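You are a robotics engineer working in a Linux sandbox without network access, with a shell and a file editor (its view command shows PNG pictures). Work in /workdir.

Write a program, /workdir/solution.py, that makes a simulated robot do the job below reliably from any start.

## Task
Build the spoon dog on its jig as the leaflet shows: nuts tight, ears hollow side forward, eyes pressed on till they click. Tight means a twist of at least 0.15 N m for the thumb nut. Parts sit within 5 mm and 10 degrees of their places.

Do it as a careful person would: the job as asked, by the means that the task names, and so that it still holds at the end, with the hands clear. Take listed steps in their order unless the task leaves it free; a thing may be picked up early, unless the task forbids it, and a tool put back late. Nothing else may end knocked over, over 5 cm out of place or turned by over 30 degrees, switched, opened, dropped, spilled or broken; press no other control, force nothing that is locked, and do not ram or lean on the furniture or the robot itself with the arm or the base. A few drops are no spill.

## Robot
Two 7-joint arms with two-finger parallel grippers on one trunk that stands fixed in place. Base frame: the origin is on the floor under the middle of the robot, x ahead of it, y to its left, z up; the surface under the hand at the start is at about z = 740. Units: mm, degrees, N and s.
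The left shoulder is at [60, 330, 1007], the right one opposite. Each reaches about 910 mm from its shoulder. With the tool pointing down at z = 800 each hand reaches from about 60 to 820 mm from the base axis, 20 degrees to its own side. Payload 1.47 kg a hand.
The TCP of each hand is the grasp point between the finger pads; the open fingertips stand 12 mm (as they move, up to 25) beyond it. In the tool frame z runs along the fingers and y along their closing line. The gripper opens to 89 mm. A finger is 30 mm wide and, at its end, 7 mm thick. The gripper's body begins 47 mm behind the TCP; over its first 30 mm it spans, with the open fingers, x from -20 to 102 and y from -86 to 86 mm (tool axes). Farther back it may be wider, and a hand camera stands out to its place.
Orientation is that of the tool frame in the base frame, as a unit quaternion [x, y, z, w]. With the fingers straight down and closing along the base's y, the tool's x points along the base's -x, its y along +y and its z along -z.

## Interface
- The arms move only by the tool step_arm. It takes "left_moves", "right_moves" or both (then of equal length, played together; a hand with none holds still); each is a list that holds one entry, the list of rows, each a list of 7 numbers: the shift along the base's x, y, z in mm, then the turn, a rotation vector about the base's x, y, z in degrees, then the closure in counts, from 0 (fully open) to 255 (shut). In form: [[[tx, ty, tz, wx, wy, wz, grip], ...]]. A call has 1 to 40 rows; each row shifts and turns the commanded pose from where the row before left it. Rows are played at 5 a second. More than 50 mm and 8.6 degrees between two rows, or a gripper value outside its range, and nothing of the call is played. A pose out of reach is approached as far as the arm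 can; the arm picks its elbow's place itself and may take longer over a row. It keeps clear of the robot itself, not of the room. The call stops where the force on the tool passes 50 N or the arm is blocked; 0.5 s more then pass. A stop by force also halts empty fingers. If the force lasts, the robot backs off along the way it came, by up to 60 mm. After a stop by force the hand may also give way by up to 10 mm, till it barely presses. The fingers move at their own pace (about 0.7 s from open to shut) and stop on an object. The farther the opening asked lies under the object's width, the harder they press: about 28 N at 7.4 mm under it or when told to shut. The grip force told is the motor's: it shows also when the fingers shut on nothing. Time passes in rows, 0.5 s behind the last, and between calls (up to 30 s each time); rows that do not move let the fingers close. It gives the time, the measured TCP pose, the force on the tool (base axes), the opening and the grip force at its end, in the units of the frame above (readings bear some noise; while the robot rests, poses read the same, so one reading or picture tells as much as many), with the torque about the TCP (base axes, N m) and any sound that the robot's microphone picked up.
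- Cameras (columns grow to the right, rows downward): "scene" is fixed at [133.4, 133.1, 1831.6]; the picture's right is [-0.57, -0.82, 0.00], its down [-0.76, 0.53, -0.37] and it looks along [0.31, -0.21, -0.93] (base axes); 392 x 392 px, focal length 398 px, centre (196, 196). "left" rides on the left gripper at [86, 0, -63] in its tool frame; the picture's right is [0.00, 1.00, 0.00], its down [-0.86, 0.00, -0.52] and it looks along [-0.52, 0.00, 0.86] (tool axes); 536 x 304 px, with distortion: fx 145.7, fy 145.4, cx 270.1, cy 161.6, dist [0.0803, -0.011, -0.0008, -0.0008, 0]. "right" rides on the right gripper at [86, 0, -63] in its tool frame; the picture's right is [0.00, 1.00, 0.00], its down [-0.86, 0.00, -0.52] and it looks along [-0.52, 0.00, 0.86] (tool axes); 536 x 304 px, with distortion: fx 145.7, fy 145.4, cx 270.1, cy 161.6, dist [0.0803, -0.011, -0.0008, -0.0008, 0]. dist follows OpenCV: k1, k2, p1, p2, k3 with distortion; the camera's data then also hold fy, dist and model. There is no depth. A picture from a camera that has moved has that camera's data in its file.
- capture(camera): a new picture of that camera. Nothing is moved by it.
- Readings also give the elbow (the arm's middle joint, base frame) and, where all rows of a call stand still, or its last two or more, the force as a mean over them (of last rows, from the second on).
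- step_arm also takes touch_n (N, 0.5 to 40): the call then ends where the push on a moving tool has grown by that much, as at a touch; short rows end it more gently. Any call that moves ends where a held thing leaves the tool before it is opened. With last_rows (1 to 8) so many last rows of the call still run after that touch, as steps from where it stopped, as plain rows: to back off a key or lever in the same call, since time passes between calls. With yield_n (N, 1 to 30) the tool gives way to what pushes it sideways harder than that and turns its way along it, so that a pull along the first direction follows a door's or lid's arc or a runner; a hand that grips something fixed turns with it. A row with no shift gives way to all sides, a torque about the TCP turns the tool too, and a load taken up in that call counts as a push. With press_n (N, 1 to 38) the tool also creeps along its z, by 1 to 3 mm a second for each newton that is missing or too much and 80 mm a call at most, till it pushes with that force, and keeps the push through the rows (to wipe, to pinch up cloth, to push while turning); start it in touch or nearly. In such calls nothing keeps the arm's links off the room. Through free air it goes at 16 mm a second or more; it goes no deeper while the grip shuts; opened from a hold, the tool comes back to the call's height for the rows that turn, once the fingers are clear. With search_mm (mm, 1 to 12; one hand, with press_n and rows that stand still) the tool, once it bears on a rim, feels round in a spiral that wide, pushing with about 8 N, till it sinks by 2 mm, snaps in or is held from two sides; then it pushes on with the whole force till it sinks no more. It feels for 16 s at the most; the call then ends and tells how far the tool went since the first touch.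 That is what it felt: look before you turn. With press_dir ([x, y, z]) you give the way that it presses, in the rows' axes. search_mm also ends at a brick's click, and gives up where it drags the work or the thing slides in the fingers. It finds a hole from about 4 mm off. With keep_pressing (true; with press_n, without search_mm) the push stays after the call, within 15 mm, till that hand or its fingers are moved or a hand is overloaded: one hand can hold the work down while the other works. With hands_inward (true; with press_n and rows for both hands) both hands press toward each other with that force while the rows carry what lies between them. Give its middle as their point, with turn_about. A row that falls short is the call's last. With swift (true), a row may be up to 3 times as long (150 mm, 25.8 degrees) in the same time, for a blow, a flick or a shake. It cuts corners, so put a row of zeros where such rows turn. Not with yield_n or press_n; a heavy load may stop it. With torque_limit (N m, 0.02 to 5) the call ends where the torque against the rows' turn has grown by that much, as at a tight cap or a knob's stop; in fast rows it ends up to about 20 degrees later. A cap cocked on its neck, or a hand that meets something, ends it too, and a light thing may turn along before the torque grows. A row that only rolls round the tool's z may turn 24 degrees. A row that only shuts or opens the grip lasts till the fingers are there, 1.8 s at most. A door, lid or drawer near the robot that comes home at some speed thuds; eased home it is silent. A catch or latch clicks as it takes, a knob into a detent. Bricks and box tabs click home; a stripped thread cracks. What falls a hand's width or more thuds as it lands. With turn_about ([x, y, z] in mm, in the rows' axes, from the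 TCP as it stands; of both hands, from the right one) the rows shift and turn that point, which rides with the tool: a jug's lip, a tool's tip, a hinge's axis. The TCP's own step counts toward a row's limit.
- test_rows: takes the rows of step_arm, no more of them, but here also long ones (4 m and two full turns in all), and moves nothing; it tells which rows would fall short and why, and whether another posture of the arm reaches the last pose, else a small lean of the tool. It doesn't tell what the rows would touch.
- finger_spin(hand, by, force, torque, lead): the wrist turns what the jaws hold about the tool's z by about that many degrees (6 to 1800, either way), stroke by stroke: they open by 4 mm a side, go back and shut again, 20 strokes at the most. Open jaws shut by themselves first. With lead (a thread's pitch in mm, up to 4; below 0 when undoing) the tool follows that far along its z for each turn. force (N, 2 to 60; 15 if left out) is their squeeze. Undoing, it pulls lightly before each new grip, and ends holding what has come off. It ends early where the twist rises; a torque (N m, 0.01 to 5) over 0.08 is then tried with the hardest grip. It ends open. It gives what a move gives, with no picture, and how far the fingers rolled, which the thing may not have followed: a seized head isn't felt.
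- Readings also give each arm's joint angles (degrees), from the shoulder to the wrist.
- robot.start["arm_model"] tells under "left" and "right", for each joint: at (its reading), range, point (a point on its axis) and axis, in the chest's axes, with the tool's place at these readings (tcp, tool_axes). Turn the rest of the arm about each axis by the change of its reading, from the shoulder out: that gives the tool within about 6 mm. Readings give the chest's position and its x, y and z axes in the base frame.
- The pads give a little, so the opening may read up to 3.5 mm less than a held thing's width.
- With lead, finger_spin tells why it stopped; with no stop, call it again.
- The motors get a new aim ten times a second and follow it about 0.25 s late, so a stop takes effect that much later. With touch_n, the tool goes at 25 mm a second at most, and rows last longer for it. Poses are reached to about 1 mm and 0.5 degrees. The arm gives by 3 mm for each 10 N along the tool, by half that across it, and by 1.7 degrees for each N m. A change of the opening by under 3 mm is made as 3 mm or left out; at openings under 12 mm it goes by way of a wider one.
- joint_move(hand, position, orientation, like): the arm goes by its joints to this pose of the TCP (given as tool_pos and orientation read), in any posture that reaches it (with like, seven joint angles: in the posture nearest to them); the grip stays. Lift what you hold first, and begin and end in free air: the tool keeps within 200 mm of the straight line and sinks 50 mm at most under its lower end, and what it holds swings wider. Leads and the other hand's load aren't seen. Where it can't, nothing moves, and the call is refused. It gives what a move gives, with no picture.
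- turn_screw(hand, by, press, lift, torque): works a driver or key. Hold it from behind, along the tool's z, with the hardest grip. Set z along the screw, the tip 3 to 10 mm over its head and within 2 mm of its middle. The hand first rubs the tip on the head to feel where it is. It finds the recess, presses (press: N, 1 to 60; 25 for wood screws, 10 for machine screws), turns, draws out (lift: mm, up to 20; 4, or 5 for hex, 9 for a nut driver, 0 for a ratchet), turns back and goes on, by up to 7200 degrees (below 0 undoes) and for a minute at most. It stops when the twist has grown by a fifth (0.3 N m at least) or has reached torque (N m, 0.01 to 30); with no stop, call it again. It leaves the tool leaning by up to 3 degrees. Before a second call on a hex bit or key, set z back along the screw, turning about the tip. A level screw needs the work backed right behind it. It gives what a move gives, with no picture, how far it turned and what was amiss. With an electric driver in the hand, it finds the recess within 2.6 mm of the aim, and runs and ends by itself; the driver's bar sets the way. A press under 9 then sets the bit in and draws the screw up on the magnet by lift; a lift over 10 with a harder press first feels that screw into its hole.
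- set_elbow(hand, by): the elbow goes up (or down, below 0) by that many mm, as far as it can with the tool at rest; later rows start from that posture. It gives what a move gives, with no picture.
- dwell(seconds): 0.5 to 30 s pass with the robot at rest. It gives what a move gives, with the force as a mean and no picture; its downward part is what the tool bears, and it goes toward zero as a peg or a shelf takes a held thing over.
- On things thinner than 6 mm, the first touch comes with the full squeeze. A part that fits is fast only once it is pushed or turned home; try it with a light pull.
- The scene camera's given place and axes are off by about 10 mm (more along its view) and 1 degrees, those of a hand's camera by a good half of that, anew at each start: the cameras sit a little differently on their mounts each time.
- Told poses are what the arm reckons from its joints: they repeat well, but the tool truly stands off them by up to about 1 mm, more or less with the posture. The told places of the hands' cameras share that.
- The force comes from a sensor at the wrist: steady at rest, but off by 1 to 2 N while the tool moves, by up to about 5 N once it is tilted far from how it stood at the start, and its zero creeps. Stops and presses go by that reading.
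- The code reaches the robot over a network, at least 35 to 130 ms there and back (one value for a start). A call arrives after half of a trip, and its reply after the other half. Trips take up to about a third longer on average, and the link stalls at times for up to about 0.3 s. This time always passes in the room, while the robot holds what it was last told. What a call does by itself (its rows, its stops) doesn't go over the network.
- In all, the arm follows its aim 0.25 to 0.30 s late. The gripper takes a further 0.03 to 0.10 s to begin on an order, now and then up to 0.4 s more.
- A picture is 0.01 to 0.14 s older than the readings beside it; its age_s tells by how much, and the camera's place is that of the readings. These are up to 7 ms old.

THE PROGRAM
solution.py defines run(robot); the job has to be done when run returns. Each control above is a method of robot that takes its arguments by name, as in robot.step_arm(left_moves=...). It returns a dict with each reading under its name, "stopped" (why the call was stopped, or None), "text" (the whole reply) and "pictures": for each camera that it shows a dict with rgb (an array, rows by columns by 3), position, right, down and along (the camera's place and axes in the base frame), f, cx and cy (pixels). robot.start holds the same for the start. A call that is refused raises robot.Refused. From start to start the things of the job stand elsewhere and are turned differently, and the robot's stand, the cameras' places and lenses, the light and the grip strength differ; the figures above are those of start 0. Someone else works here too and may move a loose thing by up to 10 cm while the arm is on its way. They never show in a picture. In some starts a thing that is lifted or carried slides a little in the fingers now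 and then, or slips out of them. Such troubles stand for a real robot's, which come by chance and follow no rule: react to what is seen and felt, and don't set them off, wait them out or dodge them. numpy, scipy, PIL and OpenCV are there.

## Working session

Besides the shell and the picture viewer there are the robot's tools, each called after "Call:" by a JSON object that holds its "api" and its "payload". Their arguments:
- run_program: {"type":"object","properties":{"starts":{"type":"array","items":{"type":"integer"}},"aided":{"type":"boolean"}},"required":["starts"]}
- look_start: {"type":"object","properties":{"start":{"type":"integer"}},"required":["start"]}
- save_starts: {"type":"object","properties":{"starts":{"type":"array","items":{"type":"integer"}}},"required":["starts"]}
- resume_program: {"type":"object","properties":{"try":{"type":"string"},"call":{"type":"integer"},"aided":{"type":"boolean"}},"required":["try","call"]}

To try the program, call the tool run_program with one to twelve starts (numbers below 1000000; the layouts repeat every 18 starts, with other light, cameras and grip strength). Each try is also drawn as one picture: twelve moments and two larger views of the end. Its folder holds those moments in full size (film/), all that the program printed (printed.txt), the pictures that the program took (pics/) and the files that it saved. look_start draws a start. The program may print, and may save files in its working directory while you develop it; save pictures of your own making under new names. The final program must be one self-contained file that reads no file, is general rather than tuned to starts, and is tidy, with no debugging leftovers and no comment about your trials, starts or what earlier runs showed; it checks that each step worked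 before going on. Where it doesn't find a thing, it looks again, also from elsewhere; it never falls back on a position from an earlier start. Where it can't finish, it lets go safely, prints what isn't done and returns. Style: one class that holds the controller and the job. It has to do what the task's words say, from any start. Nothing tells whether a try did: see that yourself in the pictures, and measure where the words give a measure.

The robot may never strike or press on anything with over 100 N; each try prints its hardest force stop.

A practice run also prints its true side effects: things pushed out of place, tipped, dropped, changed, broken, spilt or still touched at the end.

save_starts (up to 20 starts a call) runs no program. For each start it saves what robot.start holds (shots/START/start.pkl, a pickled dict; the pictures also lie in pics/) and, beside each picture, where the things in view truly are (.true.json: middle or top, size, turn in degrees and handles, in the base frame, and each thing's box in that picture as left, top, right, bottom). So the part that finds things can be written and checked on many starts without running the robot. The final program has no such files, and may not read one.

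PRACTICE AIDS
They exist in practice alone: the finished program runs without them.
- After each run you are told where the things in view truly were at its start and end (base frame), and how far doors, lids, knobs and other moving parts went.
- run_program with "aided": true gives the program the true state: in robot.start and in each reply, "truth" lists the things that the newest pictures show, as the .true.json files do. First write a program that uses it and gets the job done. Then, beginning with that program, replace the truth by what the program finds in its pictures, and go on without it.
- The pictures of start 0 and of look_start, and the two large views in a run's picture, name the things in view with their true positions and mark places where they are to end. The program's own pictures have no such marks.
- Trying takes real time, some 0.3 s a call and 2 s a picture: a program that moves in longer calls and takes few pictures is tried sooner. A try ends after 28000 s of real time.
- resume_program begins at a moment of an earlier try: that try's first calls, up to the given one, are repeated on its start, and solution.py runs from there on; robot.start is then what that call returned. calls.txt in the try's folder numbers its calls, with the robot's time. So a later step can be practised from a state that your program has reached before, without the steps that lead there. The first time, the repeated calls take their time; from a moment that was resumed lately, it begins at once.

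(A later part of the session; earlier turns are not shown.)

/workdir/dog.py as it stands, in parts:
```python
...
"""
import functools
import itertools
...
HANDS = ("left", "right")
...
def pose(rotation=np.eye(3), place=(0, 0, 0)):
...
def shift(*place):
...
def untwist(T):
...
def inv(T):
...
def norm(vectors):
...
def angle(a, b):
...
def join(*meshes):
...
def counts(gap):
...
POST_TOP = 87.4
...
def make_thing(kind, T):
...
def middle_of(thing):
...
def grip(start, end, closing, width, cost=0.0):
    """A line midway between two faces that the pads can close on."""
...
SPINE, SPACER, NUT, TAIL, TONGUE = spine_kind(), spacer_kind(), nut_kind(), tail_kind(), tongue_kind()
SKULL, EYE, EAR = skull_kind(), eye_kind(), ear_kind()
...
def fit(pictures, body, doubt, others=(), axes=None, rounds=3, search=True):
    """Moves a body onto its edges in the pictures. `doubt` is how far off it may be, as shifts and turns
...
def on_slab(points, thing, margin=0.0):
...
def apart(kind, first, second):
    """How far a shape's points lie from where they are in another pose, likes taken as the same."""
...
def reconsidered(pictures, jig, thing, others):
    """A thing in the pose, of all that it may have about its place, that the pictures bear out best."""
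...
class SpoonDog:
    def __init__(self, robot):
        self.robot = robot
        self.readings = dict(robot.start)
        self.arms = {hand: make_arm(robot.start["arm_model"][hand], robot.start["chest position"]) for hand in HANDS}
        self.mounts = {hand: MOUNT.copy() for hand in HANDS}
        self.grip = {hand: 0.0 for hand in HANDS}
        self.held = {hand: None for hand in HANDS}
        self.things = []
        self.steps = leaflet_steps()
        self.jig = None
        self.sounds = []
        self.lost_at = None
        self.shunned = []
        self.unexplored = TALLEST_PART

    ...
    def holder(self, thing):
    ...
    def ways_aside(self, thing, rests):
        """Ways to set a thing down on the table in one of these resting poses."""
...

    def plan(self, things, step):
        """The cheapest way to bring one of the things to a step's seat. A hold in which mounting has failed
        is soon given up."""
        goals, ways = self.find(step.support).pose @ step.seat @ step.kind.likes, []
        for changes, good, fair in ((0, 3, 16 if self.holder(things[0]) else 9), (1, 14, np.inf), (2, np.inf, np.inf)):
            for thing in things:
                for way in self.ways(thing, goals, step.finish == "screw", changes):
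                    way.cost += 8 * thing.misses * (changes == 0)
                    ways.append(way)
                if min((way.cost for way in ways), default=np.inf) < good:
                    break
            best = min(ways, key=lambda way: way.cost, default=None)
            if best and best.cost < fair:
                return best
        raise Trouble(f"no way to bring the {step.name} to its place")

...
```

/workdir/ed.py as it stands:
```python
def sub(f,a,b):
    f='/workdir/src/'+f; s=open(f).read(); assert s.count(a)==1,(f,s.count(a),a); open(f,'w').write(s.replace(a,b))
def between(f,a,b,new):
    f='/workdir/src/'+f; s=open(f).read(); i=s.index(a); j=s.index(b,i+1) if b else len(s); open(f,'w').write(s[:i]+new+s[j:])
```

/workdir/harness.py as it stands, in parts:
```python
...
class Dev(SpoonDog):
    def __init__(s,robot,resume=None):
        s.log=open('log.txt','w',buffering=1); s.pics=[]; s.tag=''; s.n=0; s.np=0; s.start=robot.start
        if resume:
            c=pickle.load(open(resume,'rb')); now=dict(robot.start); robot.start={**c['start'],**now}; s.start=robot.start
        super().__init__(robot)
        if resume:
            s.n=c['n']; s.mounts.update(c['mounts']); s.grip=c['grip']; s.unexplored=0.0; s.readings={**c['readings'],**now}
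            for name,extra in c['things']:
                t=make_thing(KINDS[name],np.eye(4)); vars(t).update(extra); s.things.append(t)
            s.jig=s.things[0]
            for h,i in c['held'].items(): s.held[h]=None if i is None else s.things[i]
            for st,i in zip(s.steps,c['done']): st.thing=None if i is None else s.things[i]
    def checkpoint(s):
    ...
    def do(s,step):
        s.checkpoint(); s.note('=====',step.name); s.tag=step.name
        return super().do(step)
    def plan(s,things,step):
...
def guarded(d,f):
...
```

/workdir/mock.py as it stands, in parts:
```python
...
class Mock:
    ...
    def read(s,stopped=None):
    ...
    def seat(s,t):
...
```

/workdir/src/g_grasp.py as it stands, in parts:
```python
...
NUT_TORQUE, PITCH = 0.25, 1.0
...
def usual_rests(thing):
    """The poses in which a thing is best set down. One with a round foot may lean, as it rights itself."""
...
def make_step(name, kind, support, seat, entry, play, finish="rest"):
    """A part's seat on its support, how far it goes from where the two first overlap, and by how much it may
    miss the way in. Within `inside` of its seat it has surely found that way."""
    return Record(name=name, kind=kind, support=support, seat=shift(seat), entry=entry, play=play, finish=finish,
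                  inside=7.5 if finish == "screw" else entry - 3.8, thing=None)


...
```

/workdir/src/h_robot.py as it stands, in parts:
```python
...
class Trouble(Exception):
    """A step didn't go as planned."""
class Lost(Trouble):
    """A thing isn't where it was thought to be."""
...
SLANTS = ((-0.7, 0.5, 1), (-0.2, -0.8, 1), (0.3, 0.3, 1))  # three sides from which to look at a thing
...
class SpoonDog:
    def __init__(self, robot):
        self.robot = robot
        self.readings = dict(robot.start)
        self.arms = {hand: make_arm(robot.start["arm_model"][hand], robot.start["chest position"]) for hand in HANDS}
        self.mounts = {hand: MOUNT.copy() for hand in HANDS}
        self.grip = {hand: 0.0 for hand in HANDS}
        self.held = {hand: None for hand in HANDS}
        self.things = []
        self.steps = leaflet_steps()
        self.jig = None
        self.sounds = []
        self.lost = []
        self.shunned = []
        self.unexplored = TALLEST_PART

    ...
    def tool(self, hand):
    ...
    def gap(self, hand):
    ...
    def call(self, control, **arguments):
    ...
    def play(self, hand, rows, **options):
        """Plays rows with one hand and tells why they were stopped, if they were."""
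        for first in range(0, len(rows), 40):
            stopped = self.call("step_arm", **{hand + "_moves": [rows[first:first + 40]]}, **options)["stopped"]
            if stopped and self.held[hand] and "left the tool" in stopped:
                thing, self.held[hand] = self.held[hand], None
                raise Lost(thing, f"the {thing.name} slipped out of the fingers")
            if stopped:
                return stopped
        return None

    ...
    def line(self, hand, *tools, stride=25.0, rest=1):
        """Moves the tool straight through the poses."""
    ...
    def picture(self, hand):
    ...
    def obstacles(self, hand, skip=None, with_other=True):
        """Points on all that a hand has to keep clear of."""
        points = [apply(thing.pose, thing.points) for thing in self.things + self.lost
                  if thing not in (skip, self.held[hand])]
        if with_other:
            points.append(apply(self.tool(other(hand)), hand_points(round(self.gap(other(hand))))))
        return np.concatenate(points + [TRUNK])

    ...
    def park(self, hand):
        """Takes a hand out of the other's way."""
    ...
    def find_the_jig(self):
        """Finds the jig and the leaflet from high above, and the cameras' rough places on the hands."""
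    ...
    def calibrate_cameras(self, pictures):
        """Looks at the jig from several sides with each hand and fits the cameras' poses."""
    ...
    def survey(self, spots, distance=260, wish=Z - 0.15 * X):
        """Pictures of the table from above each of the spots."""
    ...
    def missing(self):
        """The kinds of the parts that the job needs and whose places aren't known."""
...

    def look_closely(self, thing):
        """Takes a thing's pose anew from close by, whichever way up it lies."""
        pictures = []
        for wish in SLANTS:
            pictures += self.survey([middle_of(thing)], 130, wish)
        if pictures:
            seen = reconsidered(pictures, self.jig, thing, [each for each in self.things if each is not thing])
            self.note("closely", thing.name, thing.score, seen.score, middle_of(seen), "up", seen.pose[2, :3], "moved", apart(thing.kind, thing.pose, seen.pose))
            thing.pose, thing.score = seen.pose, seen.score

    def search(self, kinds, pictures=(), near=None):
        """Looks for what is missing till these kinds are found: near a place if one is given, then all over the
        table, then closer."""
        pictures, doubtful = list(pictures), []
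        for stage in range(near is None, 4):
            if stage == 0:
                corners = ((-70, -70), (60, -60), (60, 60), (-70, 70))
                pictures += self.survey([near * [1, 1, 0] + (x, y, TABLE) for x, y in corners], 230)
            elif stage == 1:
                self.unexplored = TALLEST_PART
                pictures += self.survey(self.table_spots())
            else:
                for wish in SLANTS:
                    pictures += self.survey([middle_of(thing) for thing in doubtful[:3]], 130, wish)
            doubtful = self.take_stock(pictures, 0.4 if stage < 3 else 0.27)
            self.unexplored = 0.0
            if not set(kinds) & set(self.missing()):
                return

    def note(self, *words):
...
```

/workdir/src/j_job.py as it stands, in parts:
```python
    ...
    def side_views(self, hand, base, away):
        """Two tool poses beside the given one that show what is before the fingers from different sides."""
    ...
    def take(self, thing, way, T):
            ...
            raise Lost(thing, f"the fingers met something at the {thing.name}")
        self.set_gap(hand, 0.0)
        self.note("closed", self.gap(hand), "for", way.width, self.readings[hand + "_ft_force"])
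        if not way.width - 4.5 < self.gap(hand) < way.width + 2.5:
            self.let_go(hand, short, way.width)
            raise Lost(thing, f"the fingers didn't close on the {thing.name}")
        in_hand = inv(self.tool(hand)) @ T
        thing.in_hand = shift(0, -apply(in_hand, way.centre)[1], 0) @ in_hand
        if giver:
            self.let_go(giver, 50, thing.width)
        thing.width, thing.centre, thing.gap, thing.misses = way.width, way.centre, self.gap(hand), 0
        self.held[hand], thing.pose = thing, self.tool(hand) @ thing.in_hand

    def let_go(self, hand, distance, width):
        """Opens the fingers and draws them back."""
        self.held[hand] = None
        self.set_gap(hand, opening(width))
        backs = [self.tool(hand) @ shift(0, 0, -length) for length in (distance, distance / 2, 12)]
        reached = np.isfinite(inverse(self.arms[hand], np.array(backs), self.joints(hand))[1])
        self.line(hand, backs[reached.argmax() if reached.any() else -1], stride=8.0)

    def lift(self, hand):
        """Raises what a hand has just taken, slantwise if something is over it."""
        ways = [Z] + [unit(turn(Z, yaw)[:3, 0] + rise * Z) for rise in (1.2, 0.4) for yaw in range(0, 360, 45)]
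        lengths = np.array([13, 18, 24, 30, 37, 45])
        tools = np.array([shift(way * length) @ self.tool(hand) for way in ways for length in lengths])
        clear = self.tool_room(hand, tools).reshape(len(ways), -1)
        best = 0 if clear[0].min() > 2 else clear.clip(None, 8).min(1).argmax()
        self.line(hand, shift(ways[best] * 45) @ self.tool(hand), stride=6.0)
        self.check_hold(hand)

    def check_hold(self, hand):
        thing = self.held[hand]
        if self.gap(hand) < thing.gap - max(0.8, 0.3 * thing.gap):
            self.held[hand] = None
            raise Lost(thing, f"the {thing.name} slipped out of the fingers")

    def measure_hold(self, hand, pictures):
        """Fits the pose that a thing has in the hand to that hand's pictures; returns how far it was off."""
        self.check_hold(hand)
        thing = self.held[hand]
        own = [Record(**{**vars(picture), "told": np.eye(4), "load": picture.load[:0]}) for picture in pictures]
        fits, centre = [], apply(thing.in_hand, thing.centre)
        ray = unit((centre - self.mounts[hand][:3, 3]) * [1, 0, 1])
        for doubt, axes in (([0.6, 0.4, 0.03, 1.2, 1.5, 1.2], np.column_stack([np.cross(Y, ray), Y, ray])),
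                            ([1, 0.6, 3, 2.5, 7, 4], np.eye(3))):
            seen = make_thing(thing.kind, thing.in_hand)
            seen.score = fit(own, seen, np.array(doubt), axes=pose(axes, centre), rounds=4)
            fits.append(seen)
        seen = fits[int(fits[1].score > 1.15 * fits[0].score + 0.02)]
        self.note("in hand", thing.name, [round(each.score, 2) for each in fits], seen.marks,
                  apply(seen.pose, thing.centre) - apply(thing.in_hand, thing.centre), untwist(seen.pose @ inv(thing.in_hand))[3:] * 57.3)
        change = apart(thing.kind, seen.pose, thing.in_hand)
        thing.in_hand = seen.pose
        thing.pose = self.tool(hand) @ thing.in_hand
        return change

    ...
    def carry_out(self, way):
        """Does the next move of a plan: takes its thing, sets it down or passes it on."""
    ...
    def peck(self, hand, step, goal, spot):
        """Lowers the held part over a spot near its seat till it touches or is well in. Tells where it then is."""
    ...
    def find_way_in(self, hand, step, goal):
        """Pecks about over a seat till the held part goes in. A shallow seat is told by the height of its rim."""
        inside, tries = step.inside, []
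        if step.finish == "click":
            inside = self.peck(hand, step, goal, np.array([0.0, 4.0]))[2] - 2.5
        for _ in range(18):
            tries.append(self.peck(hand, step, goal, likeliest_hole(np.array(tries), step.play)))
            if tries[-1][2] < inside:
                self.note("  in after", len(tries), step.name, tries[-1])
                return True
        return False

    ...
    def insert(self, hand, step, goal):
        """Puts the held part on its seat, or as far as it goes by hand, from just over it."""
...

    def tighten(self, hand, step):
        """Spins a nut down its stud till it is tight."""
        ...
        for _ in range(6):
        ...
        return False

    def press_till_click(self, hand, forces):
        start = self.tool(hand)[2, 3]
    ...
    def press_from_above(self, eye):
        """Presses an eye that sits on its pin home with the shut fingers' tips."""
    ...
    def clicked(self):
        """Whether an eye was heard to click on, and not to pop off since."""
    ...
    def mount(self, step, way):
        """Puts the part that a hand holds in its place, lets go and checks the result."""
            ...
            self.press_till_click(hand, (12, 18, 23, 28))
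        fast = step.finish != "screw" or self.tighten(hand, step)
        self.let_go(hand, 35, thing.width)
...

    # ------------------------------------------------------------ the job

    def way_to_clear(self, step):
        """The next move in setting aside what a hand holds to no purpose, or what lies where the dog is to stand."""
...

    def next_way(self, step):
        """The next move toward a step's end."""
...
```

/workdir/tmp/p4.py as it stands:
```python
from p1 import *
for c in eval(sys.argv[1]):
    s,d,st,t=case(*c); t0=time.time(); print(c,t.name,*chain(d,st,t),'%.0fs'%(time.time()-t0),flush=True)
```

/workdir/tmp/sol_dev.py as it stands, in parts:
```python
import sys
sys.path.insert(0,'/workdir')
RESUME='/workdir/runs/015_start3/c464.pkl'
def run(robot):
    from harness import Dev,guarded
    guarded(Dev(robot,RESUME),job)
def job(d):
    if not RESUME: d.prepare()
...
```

```bash
cd /workdir && export OPENBLAS_NUM_THREADS=1 OMP_NUM_THREADS=1; python3 - <<'E'
from ed import *
sub('h_robot.py','        self.lost = []\n','        self.lost_at = None\n        self.doubted = []\n')
sub('h_robot.py','self.things + self.lost\n','self.things + self.doubted\n')
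sub('h_robot.py','''            if stopped and self.held[hand] and "left the tool" in stopped:
                thing, self.held[hand] = self.held[hand], None
                raise Lost(thing, f"the {thing.name} slipped out of the fingers")
''','''            for holder, thing in self.held.items():
                if thing and ("left the tool" in (stopped or "") or self.gap(holder) < thing.gap - max(0.8, 0.3 * thing.gap)):
                    self.held[holder] = None
                    raise Lost(thing, f"the {thing.name} slipped out of the fingers")
''')
between('h_robot.py','    def look_closely','    def search','''    def views_of(self, thing, distance=130):
        return [picture for wish in SLANTS for picture in self.survey([middle_of(thing)], distance, wish)]

    def look_closely(self, thing):
        """Takes a thing's pose anew from close by, whichever way up it lies."""
        pictures = self.views_of(thing)
        if pictures:
            seen = reconsidered(pictures, self.jig, thing, [each for each in self.things if each is not thing])
            self.note("closely", thing.name, thing.score, seen.score, middle_of(seen), "up", seen.pose[2, :3], "moved", apart(thing.kind, thing.pose, seen.pose))
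            thing.pose, thing.score = seen.pose, seen.score

''')
between('j_job.py','    def check_hold','    def measure_hold','')
sub('j_job.py','''stride=6.0)
        self.check_hold(hand)
''','''stride=6.0)
''')
sub('j_job.py','''        self.check_hold(hand)
        thing = self.held[hand]
        own''','''        thing = self.held[hand]
        own''')
between('j_job.py','        if giver:\n            self.let_go(giver','    def let_go','''        width = thing.width if giver else None
        thing.width, thing.centre, thing.gap, thing.misses = way.width, way.centre, self.gap(hand), 0
        self.held[hand], thing.pose = thing, self.tool(hand) @ thing.in_hand
        if giver:
            self.let_go(giver, 50, width)

''')
between('j_job.py','        fast = step.finish != "screw" or self.tighten','    # ------------------------------------------------------------ the job','''        self.held[hand], thing.placed, step.thing = None, True, thing
        step.fast = self.tighten(hand) if step.finish == "screw" else step.finish == "rest" or self.clicked()
        thing.pose = support.pose @ step.seat
        self.let_go(hand, 35, thing.width)
        base, pictures = self.tool(hand), []
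        for view in self.side_views(hand, base, Z):
            self.line(hand, base, view, rest=2)
            pictures.append(self.picture(hand))
        self.check(step, pictures)

    def shown_in_place(self, step, pictures):
        """How well the pictures bear out that a step's part is on its seat."""
        seen, others = make_thing(step.kind, step.thing.pose), [each for each in self.things if each is not step.thing]
        pivot = shift(seen.pose[:3, 3] + Z * (POST_TOP + 10) * (step.seat[2, 3] < 0))
        score = fit(pictures, seen, np.array([1.0, 1.0, 2.0, 2.5, 2.5, 2.5]), others, pivot, rounds=4)
        self.note("inspect", step.name, score, seen.marks, middle_of(seen) - middle_of(step.thing), untwist(inv(step.thing.pose) @ seen.pose)[3:] * 57.3)
        return score

    def check(self, step, pictures):
        """Makes sure that a step's part is in its place and fast. One that isn't to be seen there is looked for;
        if it is nowhere else, it is taken to be hidden in its place."""
        thing = step.thing
        if self.shown_in_place(step, pictures) < 0.42 and self.shown_in_place(step, self.views_of(thing)) < 0.42:
            self.things.remove(thing)
            self.doubted.append(thing)
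            try:
                self.recover(thing)
            finally:
                self.doubted.remove(thing)
                if thing.kind in self.missing():
                    self.things.append(thing)
            if thing not in self.things:
                step.thing = None
                raise Trouble(f"the {step.name} has come off")
            print(f"The {step.name} can't be made out in its place.")
        if step.finish == "click" and not step.fast:
            self.press_from_above(thing)
            step.fast = self.clicked()
        if not step.fast:
            raise Trouble(f"the {step.name} isn't fast")

''')
between('j_job.py','    def tighten','    def press_till_click','''    def tighten(self, hand):
        """Spins a nut down its stud and tells whether it got tight."""
        for _ in range(5):
            reply = self.call("finger_spin", hand=hand, by=1800, force=20, torque=NUT_TORQUE, lead=PITCH)
            self.grip[hand] = counts(self.gap(hand))
            self.note("spin", reply.get("fingers rolled"), self.tool(hand)[:3, 3])
            if "torque asked for" in (reply["stopped"] or ""):
                return True
        return False

''')
sub('g_grasp.py','thing=None)','thing=None, fast=False)')
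between('j_job.py','    def next_way',None,'''    def loose(self, kind):
        return [thing for thing in self.things if thing.kind is kind and not thing.placed]

    def recover(self, thing):
        """Looks for a thing that has gone from its place, and closely at all that turns up."""
        known = list(self.things)
        self.search([thing.kind], near=middle_of(thing))
        for found in [each for each in self.things if each not in known and each.grips]:
            self.look_closely(found)

    def next_way(self, step):
        """The next move toward a step's end."""
        if not self.loose(step.kind):
            self.recover(make_thing(step.kind, self.jig.pose))
        things = [thing for thing in self.loose(step.kind) if self.holder(thing)] or self.loose(step.kind)
        if not things:
            raise Trouble(f"no {step.kind.name} is to be seen")
        return self.way_to_clear(step) or self.plan(sorted(things, key=lambda thing: -thing.pose[2, 2]), step)

    def do(self, step):
        """Does one step of the leaflet, with new tries after mishaps."""
        mishaps, lost = [], None
        for _ in range(60):
            way = None
            try:
                if lost:
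                    thing, lost = lost, None
                    self.recover(thing)
                if step.thing:
                    return self.check(step, [])
                way = self.next_way(step)
                if way.then == "mount" and self.holder(way.thing):
                    return self.mount(step, way)
                self.carry_out(way)
            except Trouble as trouble:
                self.note("TROUBLE", trouble)
                mishaps.append(str(trouble))
                if isinstance(trouble, Lost) and not self.holder(trouble.thing):
                    lost = trouble.thing
                    self.things.remove(lost)
                elif way:
                    way.thing.misses += bool(self.holder(way.thing))
                if way and "slipped" not in mishaps[-1]:
                    self.shunned.append(way)
                if len(mishaps) > 16 or not way and mishaps.count(mishaps[-1]) > 2:
                    break
        raise Trouble(f"the {step.name} can't be mounted: {mishaps[-1] if mishaps else 'too many moves'}")

    def prepare(self):
        pictures = self.find_the_jig()
        self.calibrate_cameras(pictures)
        self.search(self.missing(), pictures[6:])

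    def last_look(self):
        """Checks once more the parts that no nut holds, and mounts again those that have come off."""
        for kinds in ((TAIL,), (EYE, EAR)):
            steps = [step for step in self.steps if step.kind in kinds]
            pictures = self.views_of(steps[0].thing, 150)
            for step in steps:
                if self.shown_in_place(step, pictures) < 0.42:
                    self.do(step)

    def withdraw(self):
        """Sets down what a hand still holds and takes both hands away from the work."""
        for hand in sorted(HANDS, key=lambda hand: not self.held[hand]):
            try:
                if self.held[hand]:
                    self.carry_out(self.way_aside(self.held[hand]))
                self.park(hand)
            except Trouble as trouble:
                print(f"The {hand} hand stays where it is: {trouble}.")

    def build(self):
        try:
            self.prepare()
            for step in self.steps:
                self.do(step)
            self.last_look()
        except Trouble as trouble:
            print(f"Stopped: {trouble}.")
        finally:
            self.withdraw()
        left = [step.name for step in self.steps if not (step.thing and step.fast)]
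        print("Not done: " + ", ".join(left) + "." if left else "The spoon dog is built.")
''')
between('j_job.py','    def way_to_clear','    def loose','''    def way_aside(self, thing):
        for rests in (usual_rests(thing), thing.rests):
            ways = list(itertools.islice(self.ways_aside(thing, rests), 3))
            if ways:
                return min(ways, key=lambda way: way.cost)
        raise Trouble(f"no way to set the {thing.name} aside")

    def way_to_clear(self, step):
        """The next move in setting aside what a hand holds to no purpose, or what lies where the dog is to stand."""
        things = [thing for thing in self.held.values() if thing and thing.kind is not step.kind]
        if not any(self.held.values()) and step in self.steps[:5]:
            things = [thing for thing in self.loose(NUT) + self.loose(EYE) if on_slab(middle_of(thing), self.jig, -4)]
        for thing in things:
            with contextlib.suppress(Trouble):
                return self.way_aside(thing)
        return None

''')
sub('a_head.py','import functools','import contextlib\nimport functools')
sub('h_robot.py','        self.lost_at = None\n','')
E
python3 - <<'E'
s=open('/workdir/harness.py').read()
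s=s.replace("for st,i in zip(s.steps,c['done']): st.thing=None if i is None else s.things[i]","for st,i in zip(s.steps,c['done']): st.thing=None if i is None else s.things[i]; st.fast=i is not None")
s=s.replace("        s.checkpoint(); s.note('=====',step.name); s.tag=step.name\n","        if s.resumed and step.thing and step.fast and not s.last: return\n        s.checkpoint(); s.note('=====',step.name); s.tag=step.name\n")
s=s.replace("s.start=robot.start\n        if resume:","s.start=robot.start; s.resumed=bool(resume); s.last=False\n        if resume:")
s=s.replace("    def plan(s","""    def prepare(s):
        if not s.resumed: super().prepare()
    def last_look(s):
        s.last=True; s.checkpoint(); s.note('===== last look'); super().last_look()
    def measure_hold(s,hand,pictures):
        r=super().measure_hold(hand,pictures); s.versus(s.held[hand]); return r
    def look_closely(s,thing):
        super().look_closely(thing); s.versus(thing)
    def versus(s,t):
        tr=[x for x in (s.truth or []) if t.name.split()[-1] in x['name'] and 'board' not in x['name']] if isinstance(s.truth,list) else []
        if tr:
            x=min(tr,key=lambda x:norm(middle_of(t)-x['centre'])); s.note('   truth',middle_of(t)-x['centre'],'tilt',angle(t.pose[:3,2],Z),x.get('tilt'))
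    def plan(s""")
open('/workdir/harness.py','w').write(s)
open('/workdir/solution.py','w').write('''import sys
sys.path.insert(0,'/workdir')
RESUME=None
def run(robot):
    from harness import Dev,guarded
    guarded(Dev(robot,RESUME),lambda d:d.build())
''')
E
cp solution.py tmp/sol_dev.py; ./rs; sed -n 90,140p mock.py; python3 -m pyflakes dog.py 2>&1 | head
```

```text
                if stop: break
            q,c=inverse(s.arm[h],s.T[h][None]); s.q[h]=q[0]
            if norm(forward(s.arm[h],q)[0][0,:3,3]-s.T[h][:3,3])>5: print('MOCK: unreachable',h,s.T[h][:3,3])
        s.clock+=1; return {**s.read(stop),'heard':'snap' if k.get('press_n',0)>24 else None}
    def capture(s,camera):
        h=camera; C=s.T[h]@MOUNT
        shot=dict(position=C[:3,3],right=C[:3,0],down=C[:3,1],along=C[:3,2],f=145.7,fy=145.4,cx=270.1,cy=161.6,dist=[.0803,-.011,-.0008,-.0008,0],rgb=np.zeros((304,536,3),np.uint8))
        p=make_picture(shot,h,s.gap[h],s.mounts); C=dog.camera(p); K=2
        if 'rays' not in s.cache:
            g=np.stack(np.meshgrid(np.arange(536*K),np.arange(304*K)),-1).reshape(-1,2); s.cache['rays']=np.float32(rays(p,(g+.5)/K-.5)@C[:3,:3])
        d=s.cache['rays']@np.float32(C[:3,:3].T); o=np.float32(C[:3,3]); im=np.tile(np.uint8([120,118,112]),(len(d),1))
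        def hit(z):
            t=(z-o[2])/np.minimum(d[:,2],-1e-6); return o[:2]+d[:,:2]*t[:,None]
        P=hit(740); J=s.world[0].pose[:3,3]; im[(P[:,0]>J[0]-245)&(P[:,0]<J[0]+310)&(abs(P[:,1]-J[1]+13)<462)]=(40,68,100)
        for t in s.world:
            if t.slab:
                for z,k in ((743,.6),(747,.6),(t.pose[2,3],1)):
                    L=(hit(np.float32(z))-np.float32(t.pose[:2,3]))@np.float32(t.pose[:2,:2]); (x0,x1),(y0,y1)=t.slab
                    im[(L[:,0]>x0)&(L[:,0]<x1)&(L[:,1]>y0)&(L[:,1]<y1)]=np.array((48,48,50) if t.name=='jig' else (170,130,75))*k
        im=np.ascontiguousarray(im.reshape(304*K,536*K,3)); V=inv(C); px=lambda P:np.int32(((pixels(p,P)+.5)*K-.5)*8)
        for x,y in FOOT_MARKS:
            e=px(apply(V@s.world[0].pose,circle(48)*[35,19.55,0]+[x,y,0]))
            if e.min()>-7000: cv2.polylines(im,[e],True,(170,170,160),2,cv2.LINE_8,3)
        F=[];col=[]
        COL={'leaflet':(200,200,195),'nut':(190,150,40),'eye':(15,15,15),'tongue':(190,110,70),'jig':(90,95,105),'finger':(25,25,25),'spoon board':(170,130,75),'fittings board':(170,130,75),'spacer':(90,90,95)}
        for t in s.world+[Record(name='finger',mesh=finger_mesh(s.gap[x]),pose=s.T[x],slab=None) for x in HANDS]:
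            key=(t.name,s.gap[h] if t.name=='finger' else 0)
            if key not in s.cache or t.name=='finger':
                f=t.mesh.faces
                if t.slab: f=f[f[...,2].max(1)>1]
                for _ in range(12):
                    l=norm(f-np.roll(f,-1,1)); big=l.max(1)>(40 if t.name=='leaflet' else 14)
                    if not big.any(): break
                    b=f[big]; k=l[big].argmax(1); i=np.arange(len(b)); a,bb,c=b[i,k],b[i,(k+1)%3],b[i,(k+2)%3]; m=(a+bb)/2
                    f=np.concatenate([f[~big],np.stack([a,m,c],1),np.stack([m,bb,c],1)])
                s.cache[key]=f
            f=apply(V@t.pose,s.cache[key]); n=unit(np.cross(f[:,1]-f[:,0],f[:,2]-f[:,0])); keep=(n*f[:,0]).sum(1)<0
            F.append(f[keep]); col.append(np.array(COL.get(t.name,(170,172,178)))*(.72+.28*n[keep]@(V[:3,:3]@unit([-.3,.2,1])))[:,None])
        F=np.concatenate(F); col=np.concatenate(col); U=px(F); ok=(U>-7000).all((1,2))
        for i in np.argsort(-norm(F.mean(1))):
            if ok[i]: cv2.fillConvexPoly(im,U[i],col[i].tolist(),cv2.LINE_8,3)
        im=cv2.GaussianBlur(cv2.resize(im,(536,304),interpolation=cv2.INTER_AREA).astype(np.float32),(0,0),.6)+np.random.normal(size=(304,536,3))*1.5
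        shot['rgb']=im.clip(0,255).astype(np.uint8); return dict(pictures={h:shot},stopped=None,text='')
if __name__=='__main__':
    import os,solution
    os.makedirs('/workdir/tmp/mock',exist_ok=True); os.chdir('/workdir/tmp/mock')
    for n in sys.argv[1:]:
        os.makedirs(f'/workdir/tmp/mock/{n}',exist_ok=True); os.chdir(f'/workdir/tmp/mock/{n}'); os.system('rm -rf *'); solution.run(Mock(int(n)))
python3.13: No module named pyflakes
```

```bash
cd /workdir && export OPENBLAS_NUM_THREADS=1 OMP_NUM_THREADS=1; python3 - <<'E'
from ed import *
sub('j_job.py','''if way and "slipped" not in mishaps[-1]:''','''if way and ("slipped" not in mishaps[-1] or mishaps.count(mishaps[-1]) > 1):''')
E
./rs; timeout 570 python3 mock.py 4 2>&1 | grep -v "contact\|placed" | tail -12; grep -a "TROUBLE\|Trace\|Error\|END\|=====" tmp/mock/4/log.txt | cut -c1-120 | tail -30
```

```text
MOCK: unreachable left [ 624.3 -187.   914.4]
MOCK t897 released nut 0.0
Stopped: the neck nut can't be mounted: the neck nut stays 10.6 mm off its seat.
Not done: neck nut, left eye, right eye, left ear, right ear.
[185 t319 c97 p75] ===== right front leg
[227 t401 c109 p87] ===== right hind leg
[253 t446 c116 p95] ===== left front leg
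[279 t493 c122 p103] ===== left hind leg
[307 t542 c128 p111] ===== shoulder spacer
[335 t595 c145 p119] ===== hip spacer
[363 t648 c155 p127] ===== shoulder nut
[391 t694 c159 p135] ===== hip nut
[417 t732 c162 p143] ===== tail
[444 t775 c167 p151] ===== tongue
[471 t821 c172 p159] ===== skull
[497 t862 c178 p167] ===== neck nut
[577 t1022 c190 p180] TROUBLE the neck nut stays 8.6 mm off its seat
[621 t1103 c192 p183] TROUBLE the neck nut stays 8.6 mm off its seat
[699 t1255 c205 p194] TROUBLE the neck nut stays 10.5 mm off its seat
[743 t1340 c207 p197] TROUBLE the neck nut stays 10.4 mm off its seat
[821 t1495 c220 p208] TROUBLE the neck nut stays 10.6 mm off its seat
[865 t1581 c223 p211] TROUBLE the neck nut stays 10.1 mm off its seat
[943 t1728 c237 p222] TROUBLE the neck nut stays 10.7 mm off its seat
[987 t1809 c239 p225] TROUBLE the neck nut stays 10.5 mm off its seat
[1031 t1889 c243 p228] TROUBLE the neck nut stays 10.4 mm off its seat
[1109 t2042 c256 p239] TROUBLE the neck nut stays 10.6 mm off its seat
[1153 t2124 c258 p242] TROUBLE the neck nut stays 8.6 mm off its seat
[1197 t2210 c262 p245] TROUBLE the neck nut stays 10.4 mm off its seat
[1275 t2365 c276 p256] TROUBLE the neck nut stays 10.7 mm off its seat
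[1319 t2446 c277 p259] TROUBLE the neck nut stays 10.2 mm off its seat
[1363 t2527 c281 p262] TROUBLE the neck nut stays 10.5 mm off its seat
[1407 t2607 c284 p265] TROUBLE the neck nut stays 10.5 mm off its seat
[1485 t2755 c297 p276] TROUBLE the neck nut stays 10.6 mm off its seat
[1492 t2771 c298 p277] END
```

```bash
cd /workdir && for s in 0 2 3 7; do grep -a -A14 "===== .* nut" runs/015_start$s/log.txt | grep -a "=====\|down\|contact\|touch\|spin" | sed 's/^\[[^]]*\]//' | cut -c1-70 | tr '\n' ';' | cut -c1-700; echo; done
```

```text
 ===== shoulder nut; align spine 0.61 855 [0.0 0.6 -0.4 0.0 0.0 0.3];   down [-0.4 0.3 5.6] True (0.00 0.60 0.20); spin 1110.00 [-0.4 0.8 3.7]; stopped finger_spin the twist at the wrist rose to the torque asked f; spin 2140.00 [-0.6 1.0 2.7]; ===== hip nut; align spine 0.60 1016 [-0.7 -0.4 0.3 -0.0 -0.0 0.0];   down [-0.5 0.1 5.5] True (-1.10 0.70 -3.00); spin 1030.00 [-0.2 0.9 8.0]; spin 2110.00 [-1.2 0.5 4.7]; stopped finger_spin the twist at the wrist rose to the torque asked f; spin 2293.00 [-1.5 0.3 4.5];

 ===== shoulder nut; align spine 0.55 990 [-0.1 0.4 -0.6 -0.0 0.0 -0.1];   down [-0.1 0.1 5.5] True (-0.30 0.30 0.70); spin 1120.00 [1.1 1.0 0.9]; stopped finger_spin the twist at the wrist rose to the torque asked f; spin 2159.00 [0.3 -0.6 -2.4]; ===== hip nut; align spine 0.58 709 [0.3 1.5 0.1 0.1 -0.1 0.4];   down [-1.5 -0.3 5.6] True (-0.60 0.50 -2.70); spin 1170.00 [-1.5 1.5 6.2]; spin 2250.00 [-2.2 1.2 3.6]; stopped finger_spin the twist at the wrist rose to the torque asked f; spin 2457.00 [-3.3 0.5 3.4]; ===== neck nut; align spine 0.49 379 [-0.2 -0.0 2.2 0.0 0.0 0.1];   down [-0.3 -0.4 4.2] True (0.00 -0.90 -0.40); spin 1160.00 [-0.5 -0.0 1.2]; stopped finger_spin the twist at the w

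 ===== shoulder nut; align spine 0.64 906 [-1.8 -1.7 -1.3 -0.0 0.0 0.2];   down [-0.5 0.2 5.9] True (0.10 -0.80 0.70); spin 1030.00 [-0.9 -0.7 3.1]; spin 2110.00 [-1.0 -0.6 -0.3]; stopped finger_spin the twist at the wrist rose to the torque asked f; spin 2173.00 [0.6 -1.5 -0.3]; ===== hip nut; align spine 0.60 989 [0.2 -0.5 0.2 0.0 -0.0 0.2];   down [-0.2 0.0 5.8] True (0.20 -0.60 0.90); spin 1060.00 [-0.7 -0.0 2.6]; spin 2140.00 [-0.4 0.0 -1.7]; stopped finger_spin the twist at the wrist rose to the torque asked f; spin 2151.00 [-0.8 0.1 -1.9]; ===== neck nut; way nut right set down 6.19 width 23.00 tip [0.0 -0.0 6.3] z [0.0 -0.; way nut right set down 5.89 width 23.00 tip [0.0 0.2 6.1] z 

 ===== shoulder nut; align spine 0.61 888 [0.2 -1.2 -1.2 -0.0 0.0 0.1];   down [-0.2 -0.0 5.3] True (0.50 -0.10 0.50); spin 1180.00 [0.3 0.4 2.9]; stopped finger_spin the twist at the wrist rose to the torque asked f; spin 2158.00 [-1.3 0.9 -1.2]; ===== hip nut; align spine 0.65 622 [0.2 0.8 0.9 0.0 -0.0 0.0];   down [-0.1 0.3 4.4] True (-0.30 -0.10 0.20); spin 1110.00 [-1.2 0.5 0.4]; stopped finger_spin the twist at the wrist rose to the torque asked f; spin 2149.00 [-1.7 1.3 -4.0]; ===== tail; ===== neck nut; align spine 0.56 540 [-0.8 -0.1 -0.6 0.0 0.0 -0.1];   down [0.4 -0.0 7.1] True (0.40 0.20 0.90); spin 950.00 [0.9 -0.4 4.4]; spin 2030.00 [0.6 0.0 0.5]; stopped finger_spin the twist 
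```

```bash
cd /workdir && export OPENBLAS_NUM_THREADS=1 OMP_NUM_THREADS=1; python3 - <<'E'
from ed import *
sub('j_job.py','''        if step.finish == "click":
            inside = self.peck(hand, step, goal, np.array([0.0, 4.0]))[2] - 2.5
''','''        if step.finish != "rest":
            aside, sink = {"click": (4.0, 2.5), "screw": (5.0, 1.5)}[step.finish]
            inside = self.peck(hand, step, goal, np.array([0.0, aside]))[2] - sink
''')
E
./rs
```

```text
(no output)
```

Call:
{"api": "run_program", "payload": {"starts": [0,1,4,5,9,10], "aided": true}}

```text
start 0: the program ran to its end; ended at 1575 s after 654 calls; force stops 0; side effects: none; picture: runs/021_start0/film.png
truly, at the start (base frame, mm): spoon spine middle [432.0, 186.0, 759.0], turned 30.0 degrees; spoon tongue middle [475.0, 341.0, 768.0], turned -86.0 degrees; spoon skull middle [381.0, 321.0, 779.0], turned -86.0 degrees; right hind leg middle [489.0, -249.0, 791.0], turned -95.0 degrees; left hind leg middle [714.0, -357.0, 795.0], turned -82.0 degrees; right front leg middle [597.0, -240.0, 791.0], turned -97.0 degrees; left front leg middle [497.0, -359.0, 795.0], turned 66.0 degrees; spoon ear middle [400.0, -175.0, 780.0], turned -90.0 degrees; spoon ear middle [400.0, -225.0, 780.0], turned -90.0 degrees; spoon tail middle [400.0, -286.0, 793.0], turned -90.0 degrees; spacer ring middle [400.0, -330.0, 759.0], turned -90.0 degrees; spacer ring middle [400.0, -375.0, 759.0], turned -90.0 degrees; thumb nut middle [600.0, -164.0, 749.0], turned -92.0 degrees; thumb nut middle [282.0, -371.0, 749.0], turned 163.0 degrees; thumb nut middle [605.0, -383.0, 749.0], turned 87.0 degrees; bead eye middle [411.0, -98.0, 746.0], turned -42.0 degrees
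truly, at the end (base frame, mm): spoon spine middle [520.0, 55.0, 869.0], turned -90.0 degrees; spoon tongue middle [521.0, 162.0, 884.0], turned -91.0 degrees; spoon skull middle [520.0, 145.0, 895.0], turned -91.0 degrees; right hind leg middle [541.0, -27.0, 803.0], turned -87.0 degrees; left hind leg middle [498.0, -29.0, 807.0], turned -88.0 degrees; right front leg middle [540.0, 86.0, 803.0], turned -87.0 degrees; left front leg middle [497.0, 84.0, 807.0], turned -88.0 degrees; spoon ear middle [505.0, 130.0, 922.0], turned -91.0 degrees; spoon ear middle [536.0, 130.0, 922.0], turned -90.0 degrees; spoon tail middle [520.0, -83.0, 886.0], turned -90.0 degrees; spacer ring middle [520.0, -46.0, 865.0], turned -106.0 degrees; spacer ring middle [520.0, 54.0, 865.0], turned -84.0 degrees; thumb nut middle [520.0, -46.0, 877.0], turned -156.0 degrees; thumb nut middle [520.0, 108.0, 907.0], turned -107.0 degrees; thumb nut middle [520.0, 54.0, 877.0], turned 38.0 degrees; bead eye middle [512.0, 156.0, 904.0], turned -158.0 degrees
The spoon dog is built.

start 1: the program ran to its end; ended at 752 s after 387 calls; force stops 0; side effects: sd hind right on the floor; picture: runs/021_start1/film.png
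truly, at the start (base frame, mm): spoon spine middle [460.0, 311.0, 767.0], turned -89.0 degrees; spoon tongue middle [401.0, 420.0, 768.0], turned -84.0 degrees; spoon skull middle [308.0, 398.0, 779.0], turned -84.0 degrees; right hind leg middle [688.0, -225.0, 791.0], turned 83.0 degrees; left hind leg middle [446.0, -84.0, 795.0], turned 4.0 degrees; right front leg middle [549.0, -133.0, 791.0], turned 93.0 degrees; left front leg middle [473.0, -247.0, 795.0], turned -16.0 degrees; spoon ear middle [350.0, -75.0, 780.0], turned -90.0 degrees; spoon ear middle [350.0, -125.0, 780.0], turned -90.0 degrees; spoon tail middle [350.0, -186.0, 793.0], turned -90.0 degrees; spacer ring middle [350.0, -230.0, 759.0], turned -90.0 degrees; spacer ring middle [350.0, -275.0, 759.0], turned -90.0 degrees; thumb nut middle [262.0, 10.0, 749.0], turned -158.0 degrees; thumb nut middle [426.0, -172.0, 749.0], turned -20.0 degrees; thumb nut middle [558.0, -45.0, 749.0], turned 111.0 degrees; bead eye middle [316.0, -65.0, 756.0], turned 41.0 degrees
truly, at the end (base frame, mm): spoon spine middle [470.0, 154.0, 869.0], turned -90.0 degrees; spoon tongue middle [401.0, 420.0, 768.0], turned -84.0 degrees; spoon skull middle [308.0, 398.0, 779.0], turned -84.0 degrees; left hind leg middle [446.0, -84.0, 795.0], turned 4.0 degrees; right front leg middle [492.0, 184.0, 803.0], turned -90.0 degrees; left front leg middle [473.0, -247.0, 795.0], turned -16.0 degrees; spoon ear middle [350.0, -75.0, 780.0], turned -90.0 degrees; spoon ear middle [350.0, -125.0, 780.0], turned -90.0 degrees; spoon tail middle [350.0, -186.0, 793.0], turned -90.0 degrees; spacer ring middle [350.0, -230.0, 759.0], turned -90.0 degrees; spacer ring middle [350.0, -275.0, 759.0], turned -90.0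 degrees; thumb nut middle [262.0, 10.0, 749.0], turned -158.0 degrees; thumb nut middle [426.0, -172.0, 749.0], turned -20.0 degrees; thumb nut middle [558.0, -45.0, 749.0], turned 111.0 degrees; bead eye middle [235.0, -298.0, 746.0], turned 66.0 degrees; spoon board middle [400.0, 436.0, 768.0], turned -84.0 degrees
Stopped: the right hind leg can't be mounted: no right hind leg is to be seen.
Not done: right hind leg, left front leg, left hind leg, shoulder spacer, hip spacer, shoulder nut, hip nut, tail, tongue, skull, neck nut, left eye, right eye, left ear, right ear.

start 4: the program ran to its end; ended at 314 s after 128 calls; force stops 0; side effects: none; picture: runs/021_start4/film.png
truly, at the start (base frame, mm): spoon spine middle [756.0, 534.0, 761.0], turned -161.0 degrees; spoon tongue middle [560.0, 476.0, 768.0], turned -87.0 degrees; spoon skull middle [466.0, 459.0, 779.0], turned -87.0 degrees; right hind leg middle [594.0, -98.0, 791.0], turned -91.0 degrees; left hind leg middle [704.0, -94.0, 795.0], turned 7.0 degrees; right front leg middle [877.0, -126.0, 791.0], turned 154.0 degrees; left front leg middle [653.0, -219.0, 795.0], turned 92.0 degrees; spoon ear middle [505.0, -4.0, 780.0], turned -90.0 degrees; spoon ear middle [504.0, -54.0, 780.0], turned -90.0 degrees; spoon tail middle [504.0, -115.0, 793.0], turned -90.0 degrees; spacer ring middle [503.0, -159.0, 759.0], turned -90.0 degrees; spacer ring middle [503.0, -204.0, 759.0], turned -90.0 degrees; thumb nut middle [457.0, 259.0, 749.0], turned 26.0 degrees; thumb nut middle [692.0, 34.0, 752.0], turned -166.0 degrees; thumb nut middle [436.0, 131.0, 749.0], turned -151.0 degrees; bead eye middle [496.0, 76.0, 746.0], turned -174.0 degrees
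truly, at the end (base frame, mm): spoon spine middle [620.0, 205.0, 869.0], turned -90.0 degrees; spoon tongue middle [560.0, 476.0, 768.0], turned -87.0 degrees; spoon skull middle [466.0, 459.0, 779.0], turned -87.0 degrees; right hind leg middle [594.0, -98.0, 791.0], turned -91.0 degrees; left hind leg middle [704.0, -94.0, 795.0], turned 7.0 degrees; right front leg middle [877.0, -126.0, 791.0], turned 154.0 degrees; left front leg middle [653.0, -219.0, 795.0], turned 92.0 degrees; spoon ear middle [505.0, -4.0, 780.0], turned -90.0 degrees; spoon ear middle [504.0, -54.0, 780.0], turned -90.0 degrees; spoon tail middle [504.0, -115.0, 793.0], turned -90.0 degrees; spacer ring middle [503.0, -159.0, 759.0], turned -90.0 degrees; spacer ring middle [503.0, -204.0, 759.0], turned -90.0 degrees; thumb nut middle [457.0, 259.0, 749.0], turned 26.0 degrees; thumb nut middle [692.0, 34.0, 752.0], turned -166.0 degrees; thumb nut middle [436.0, 131.0, 749.0], turned -151.0 degrees; bead eye middle [496.0, 76.0, 746.0], turned -174.0 degrees
Stopped: the right front leg can't be mounted: no clear way for the right hand.
Not done: right front leg, right hind leg, left front leg, left hind leg, shoulder spacer, hip spacer, shoulder nut, hip nut, tail, tongue, skull, neck nut, left eye, right eye, left ear, right ear.

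start 5: the program ran to its end; ended at 2611 s after 1066 calls; force stops 0; side effects: none; picture: runs/021_start5/film.png
truly, at the start (base frame, mm): spoon spine middle [548.0, 147.0, 791.0], turned 137.0 degrees; spoon tongue middle [514.0, 333.0, 768.0], turned -91.0 degrees; spoon skull middle [419.0, 322.0, 779.0], turned -91.0 degrees; right hind leg middle [546.0, -189.0, 791.0], turned -3.0 degrees; left hind leg middle [563.0, -347.0, 795.0], turned 95.0 degrees; right front leg middle [765.0, -368.0, 791.0], turned -125.0 degrees; left front leg middle [732.0, -249.0, 795.0], turned -30.0 degrees; spoon ear middle [450.0, -175.0, 780.0], turned -90.0 degrees; spoon ear middle [450.0, -225.0, 780.0], turned -90.0 degrees; spoon tail middle [450.0, -286.0, 793.0], turned -90.0 degrees; spacer ring middle [450.0, -330.0, 759.0], turned -90.0 degrees; spacer ring middle [450.0, -375.0, 759.0], turned -90.0 degrees; thumb nut middle [585.0, 10.0, 761.0], turned 54.0 degrees; thumb nut middle [626.0, -87.0, 761.0], turned 87.0 degrees; thumb nut middle [537.0, -125.0, 749.0], turned 127.0 degrees; bead eye middle [407.0, -57.0, 746.0], turned 130.0 degrees
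truly, at the end (base frame, mm): spoon spine middle [570.0, 55.0, 869.0], turned -90.0 degrees; spoon tongue middle [569.0, 162.0, 884.0], turned -90.0 degrees; spoon skull middle [570.0, 146.0, 895.0], turned -90.0 degrees; right hind leg middle [591.0, -27.0, 803.0], turned -87.0 degrees; left hind leg middle [547.0, -31.0, 807.0], turned -84.0 degrees; right front leg middle [593.0, 84.0, 803.0], turned -93.0 degrees; left front leg middle [548.0, 85.0, 807.0], turned -90.0 degrees; spoon ear middle [555.0, 131.0, 922.0], turned -89.0 degrees; spoon ear middle [563.0, 74.0, 758.0], turned 132.0 degrees; spoon tail middle [570.0, -83.0, 886.0], turned -90.0 degrees; spacer ring middle [570.0, -46.0, 865.0], turned 3.0 degrees; spacer ring middle [570.0, 54.0, 865.0], turned 91.0 degrees; thumb nut middle [570.0, -46.0, 877.0], turned 22.0 degrees; thumb nut middle [570.0, 54.0, 877.0], turned -56.0 degrees; thumb nut middle [570.0, 108.0, 907.0], turned -62.0 degrees; bead eye middle [578.0, 156.0, 904.0], turned -110.0 degrees
The right ear can't be made out in its place.
Stopped: the right ear can't be mounted: no way to bring the right ear to its place.
Not done: right ear.

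start 9: the program ran to its end; ended at 1232 s after 479 calls; force stops 0; side effects: sd tongue is still touched; picture: runs/021_start9/film.png
truly, at the start (base frame, mm): spoon spine middle [434.0, 6.0, 766.0], turned -146.0 degrees; spoon tongue middle [455.0, 273.0, 768.0], turned -82.0 degrees; spoon skull middle [363.0, 249.0, 779.0], turned -82.0 degrees; right hind leg middle [350.0, -110.0, 791.0], turned 27.0 degrees; left hind leg middle [741.0, -324.0, 795.0], turned -141.0 degrees; right front leg middle [519.0, -223.0, 791.0], turned 60.0 degrees; left front leg middle [563.0, -395.0, 795.0], turned -171.0 degrees; spoon ear middle [394.0, -215.0, 780.0], turned -87.0 degrees; spoon ear middle [397.0, -265.0, 780.0], turned -87.0 degrees; spoon tail middle [400.0, -326.0, 793.0], turned -87.0 degrees; spacer ring middle [402.0, -370.0, 759.0], turned -87.0 degrees; spacer ring middle [404.0, -415.0, 759.0], turned -87.0 degrees; thumb nut middle [521.0, -137.0, 761.0], turned -52.0 degrees; thumb nut middle [355.0, -374.0, 759.0], turned -177.0 degrees; thumb nut middle [355.0, -311.0, 759.0], turned 40.0 degrees; bead eye middle [275.0, -265.0, 746.0], turned -103.0 degrees
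truly, at the end (base frame, mm): spoon spine middle [520.0, 4.0, 869.0], turned -90.0 degrees; spoon tongue middle [520.0, 109.0, 918.0], turned -89.0 degrees; spoon skull middle [363.0, 249.0, 779.0], turned -82.0 degrees; right hind leg middle [541.0, -79.0, 803.0], turned -89.0 degrees; left hind leg middle [497.0, -80.0, 807.0], turned -87.0 degrees; right front leg middle [543.0, 34.0, 803.0], turned -92.0 degrees; left front leg middle [496.0, 33.0, 807.0], turned -86.0 degrees; spoon ear middle [394.0, -217.0, 780.0], turned -87.0 degrees; spoon ear middle [396.0, -267.0, 780.0], turned -87.0 degrees; spoon tail middle [520.0, -134.0, 886.0], turned -90.0 degrees; spacer ring middle [520.0, -97.0, 865.0], turned 3.0 degrees; spacer ring middle [520.0, 3.0, 865.0], turned -87.0 degrees; thumb nut middle [355.0, 96.0, 749.0], turned -82.0 degrees; thumb nut middle [520.0, -97.0, 877.0], turned 46.0 degrees; thumb nut middle [520.0, 3.0, 877.0], turned 40.0 degrees; bead eye middle [372.0, 50.0, 746.0], turned 131.0 degrees
Stopped: the tongue can't be mounted: no way to bring the tongue to its place.
The left hand stays where it is: no way to set the tongue aside.
Not done: tongue, skull, neck nut, left eye, right eye, left ear, right ear.

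start 10: the program ran to its end; ended at 1183 s after 633 calls; force stops 0; side effects: none; picture: runs/021_start10/film.png
truly, at the start (base frame, mm): spoon spine middle [566.0, 208.0, 760.0], turned 20.0 degrees; spoon tongue middle [617.0, 530.0, 768.0], turned -95.0 degrees; spoon skull middle [521.0, 525.0, 779.0], turned -95.0 degrees; right hind leg middle [647.0, 37.0, 791.0], turned -2.0 degrees; left hind leg middle [895.0, -106.0, 795.0], turned 147.0 degrees; right front leg middle [767.0, -29.0, 791.0], turned -94.0 degrees; left front leg middle [722.0, -154.0, 795.0], turned -153.0 degrees; spoon ear middle [550.0, 25.0, 780.0], turned -90.0 degrees; spoon ear middle [550.0, -25.0, 780.0], turned -90.0 degrees; spoon tail middle [550.0, -86.0, 793.0], turned -90.0 degrees; spacer ring middle [550.0, -130.0, 759.0], turned -90.0 degrees; spacer ring middle [550.0, -175.0, 759.0], turned -90.0 degrees; thumb nut middle [447.0, -131.0, 749.0], turned 95.0 degrees; thumb nut middle [512.0, 21.0, 759.0], turned 5.0 degrees; thumb nut middle [449.0, 104.0, 749.0], turned 46.0 degrees; bead eye middle [426.0, -204.0, 746.0], turned -139.0 degrees
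truly, at the end (base frame, mm): spoon spine middle [621.0, 224.0, 762.0], turned -126.0 degrees; spoon tongue middle [617.0, 530.0, 768.0], turned -95.0 degrees; spoon skull middle [521.0, 525.0, 779.0], turned -95.0 degrees; right hind leg middle [598.0, 104.0, 775.0], turned -118.0 degrees; left hind leg middle [895.0, -106.0, 795.0], turned 147.0 degrees; right front leg middle [539.0, 367.0, 756.0], turned -92.0 degrees; left front leg middle [505.0, 217.0, 795.0], turned -119.0 degrees; spoon ear middle [550.0, 25.0, 780.0], turned -90.0 degrees; spoon ear middle [550.0, -25.0, 780.0], turned -90.0 degrees; spoon tail middle [550.0, -86.0, 793.0], turned -90.0 degrees; spacer ring middle [550.0, -130.0, 759.0], turned -90.0 degrees; spacer ring middle [550.0, -175.0, 759.0], turned -90.0 degrees; thumb nut middle [447.0, -131.0, 749.0], turned 95.0 degrees; thumb nut middle [512.0, 21.0, 759.0], turned 5.0 degrees; thumb nut middle [449.0, 104.0, 749.0], turned 46.0 degrees; spoon board middle [618.0, 547.0, 768.0], turned -95.0 degrees
Stopped: the left front leg can't be mounted: the fingers didn't close on the left front leg.
Not done: left front leg, left hind leg, shoulder spacer, hip spacer, shoulder nut, hip nut, tail, tongue, skull, neck nut, left eye, right eye, left ear, right ear.
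```

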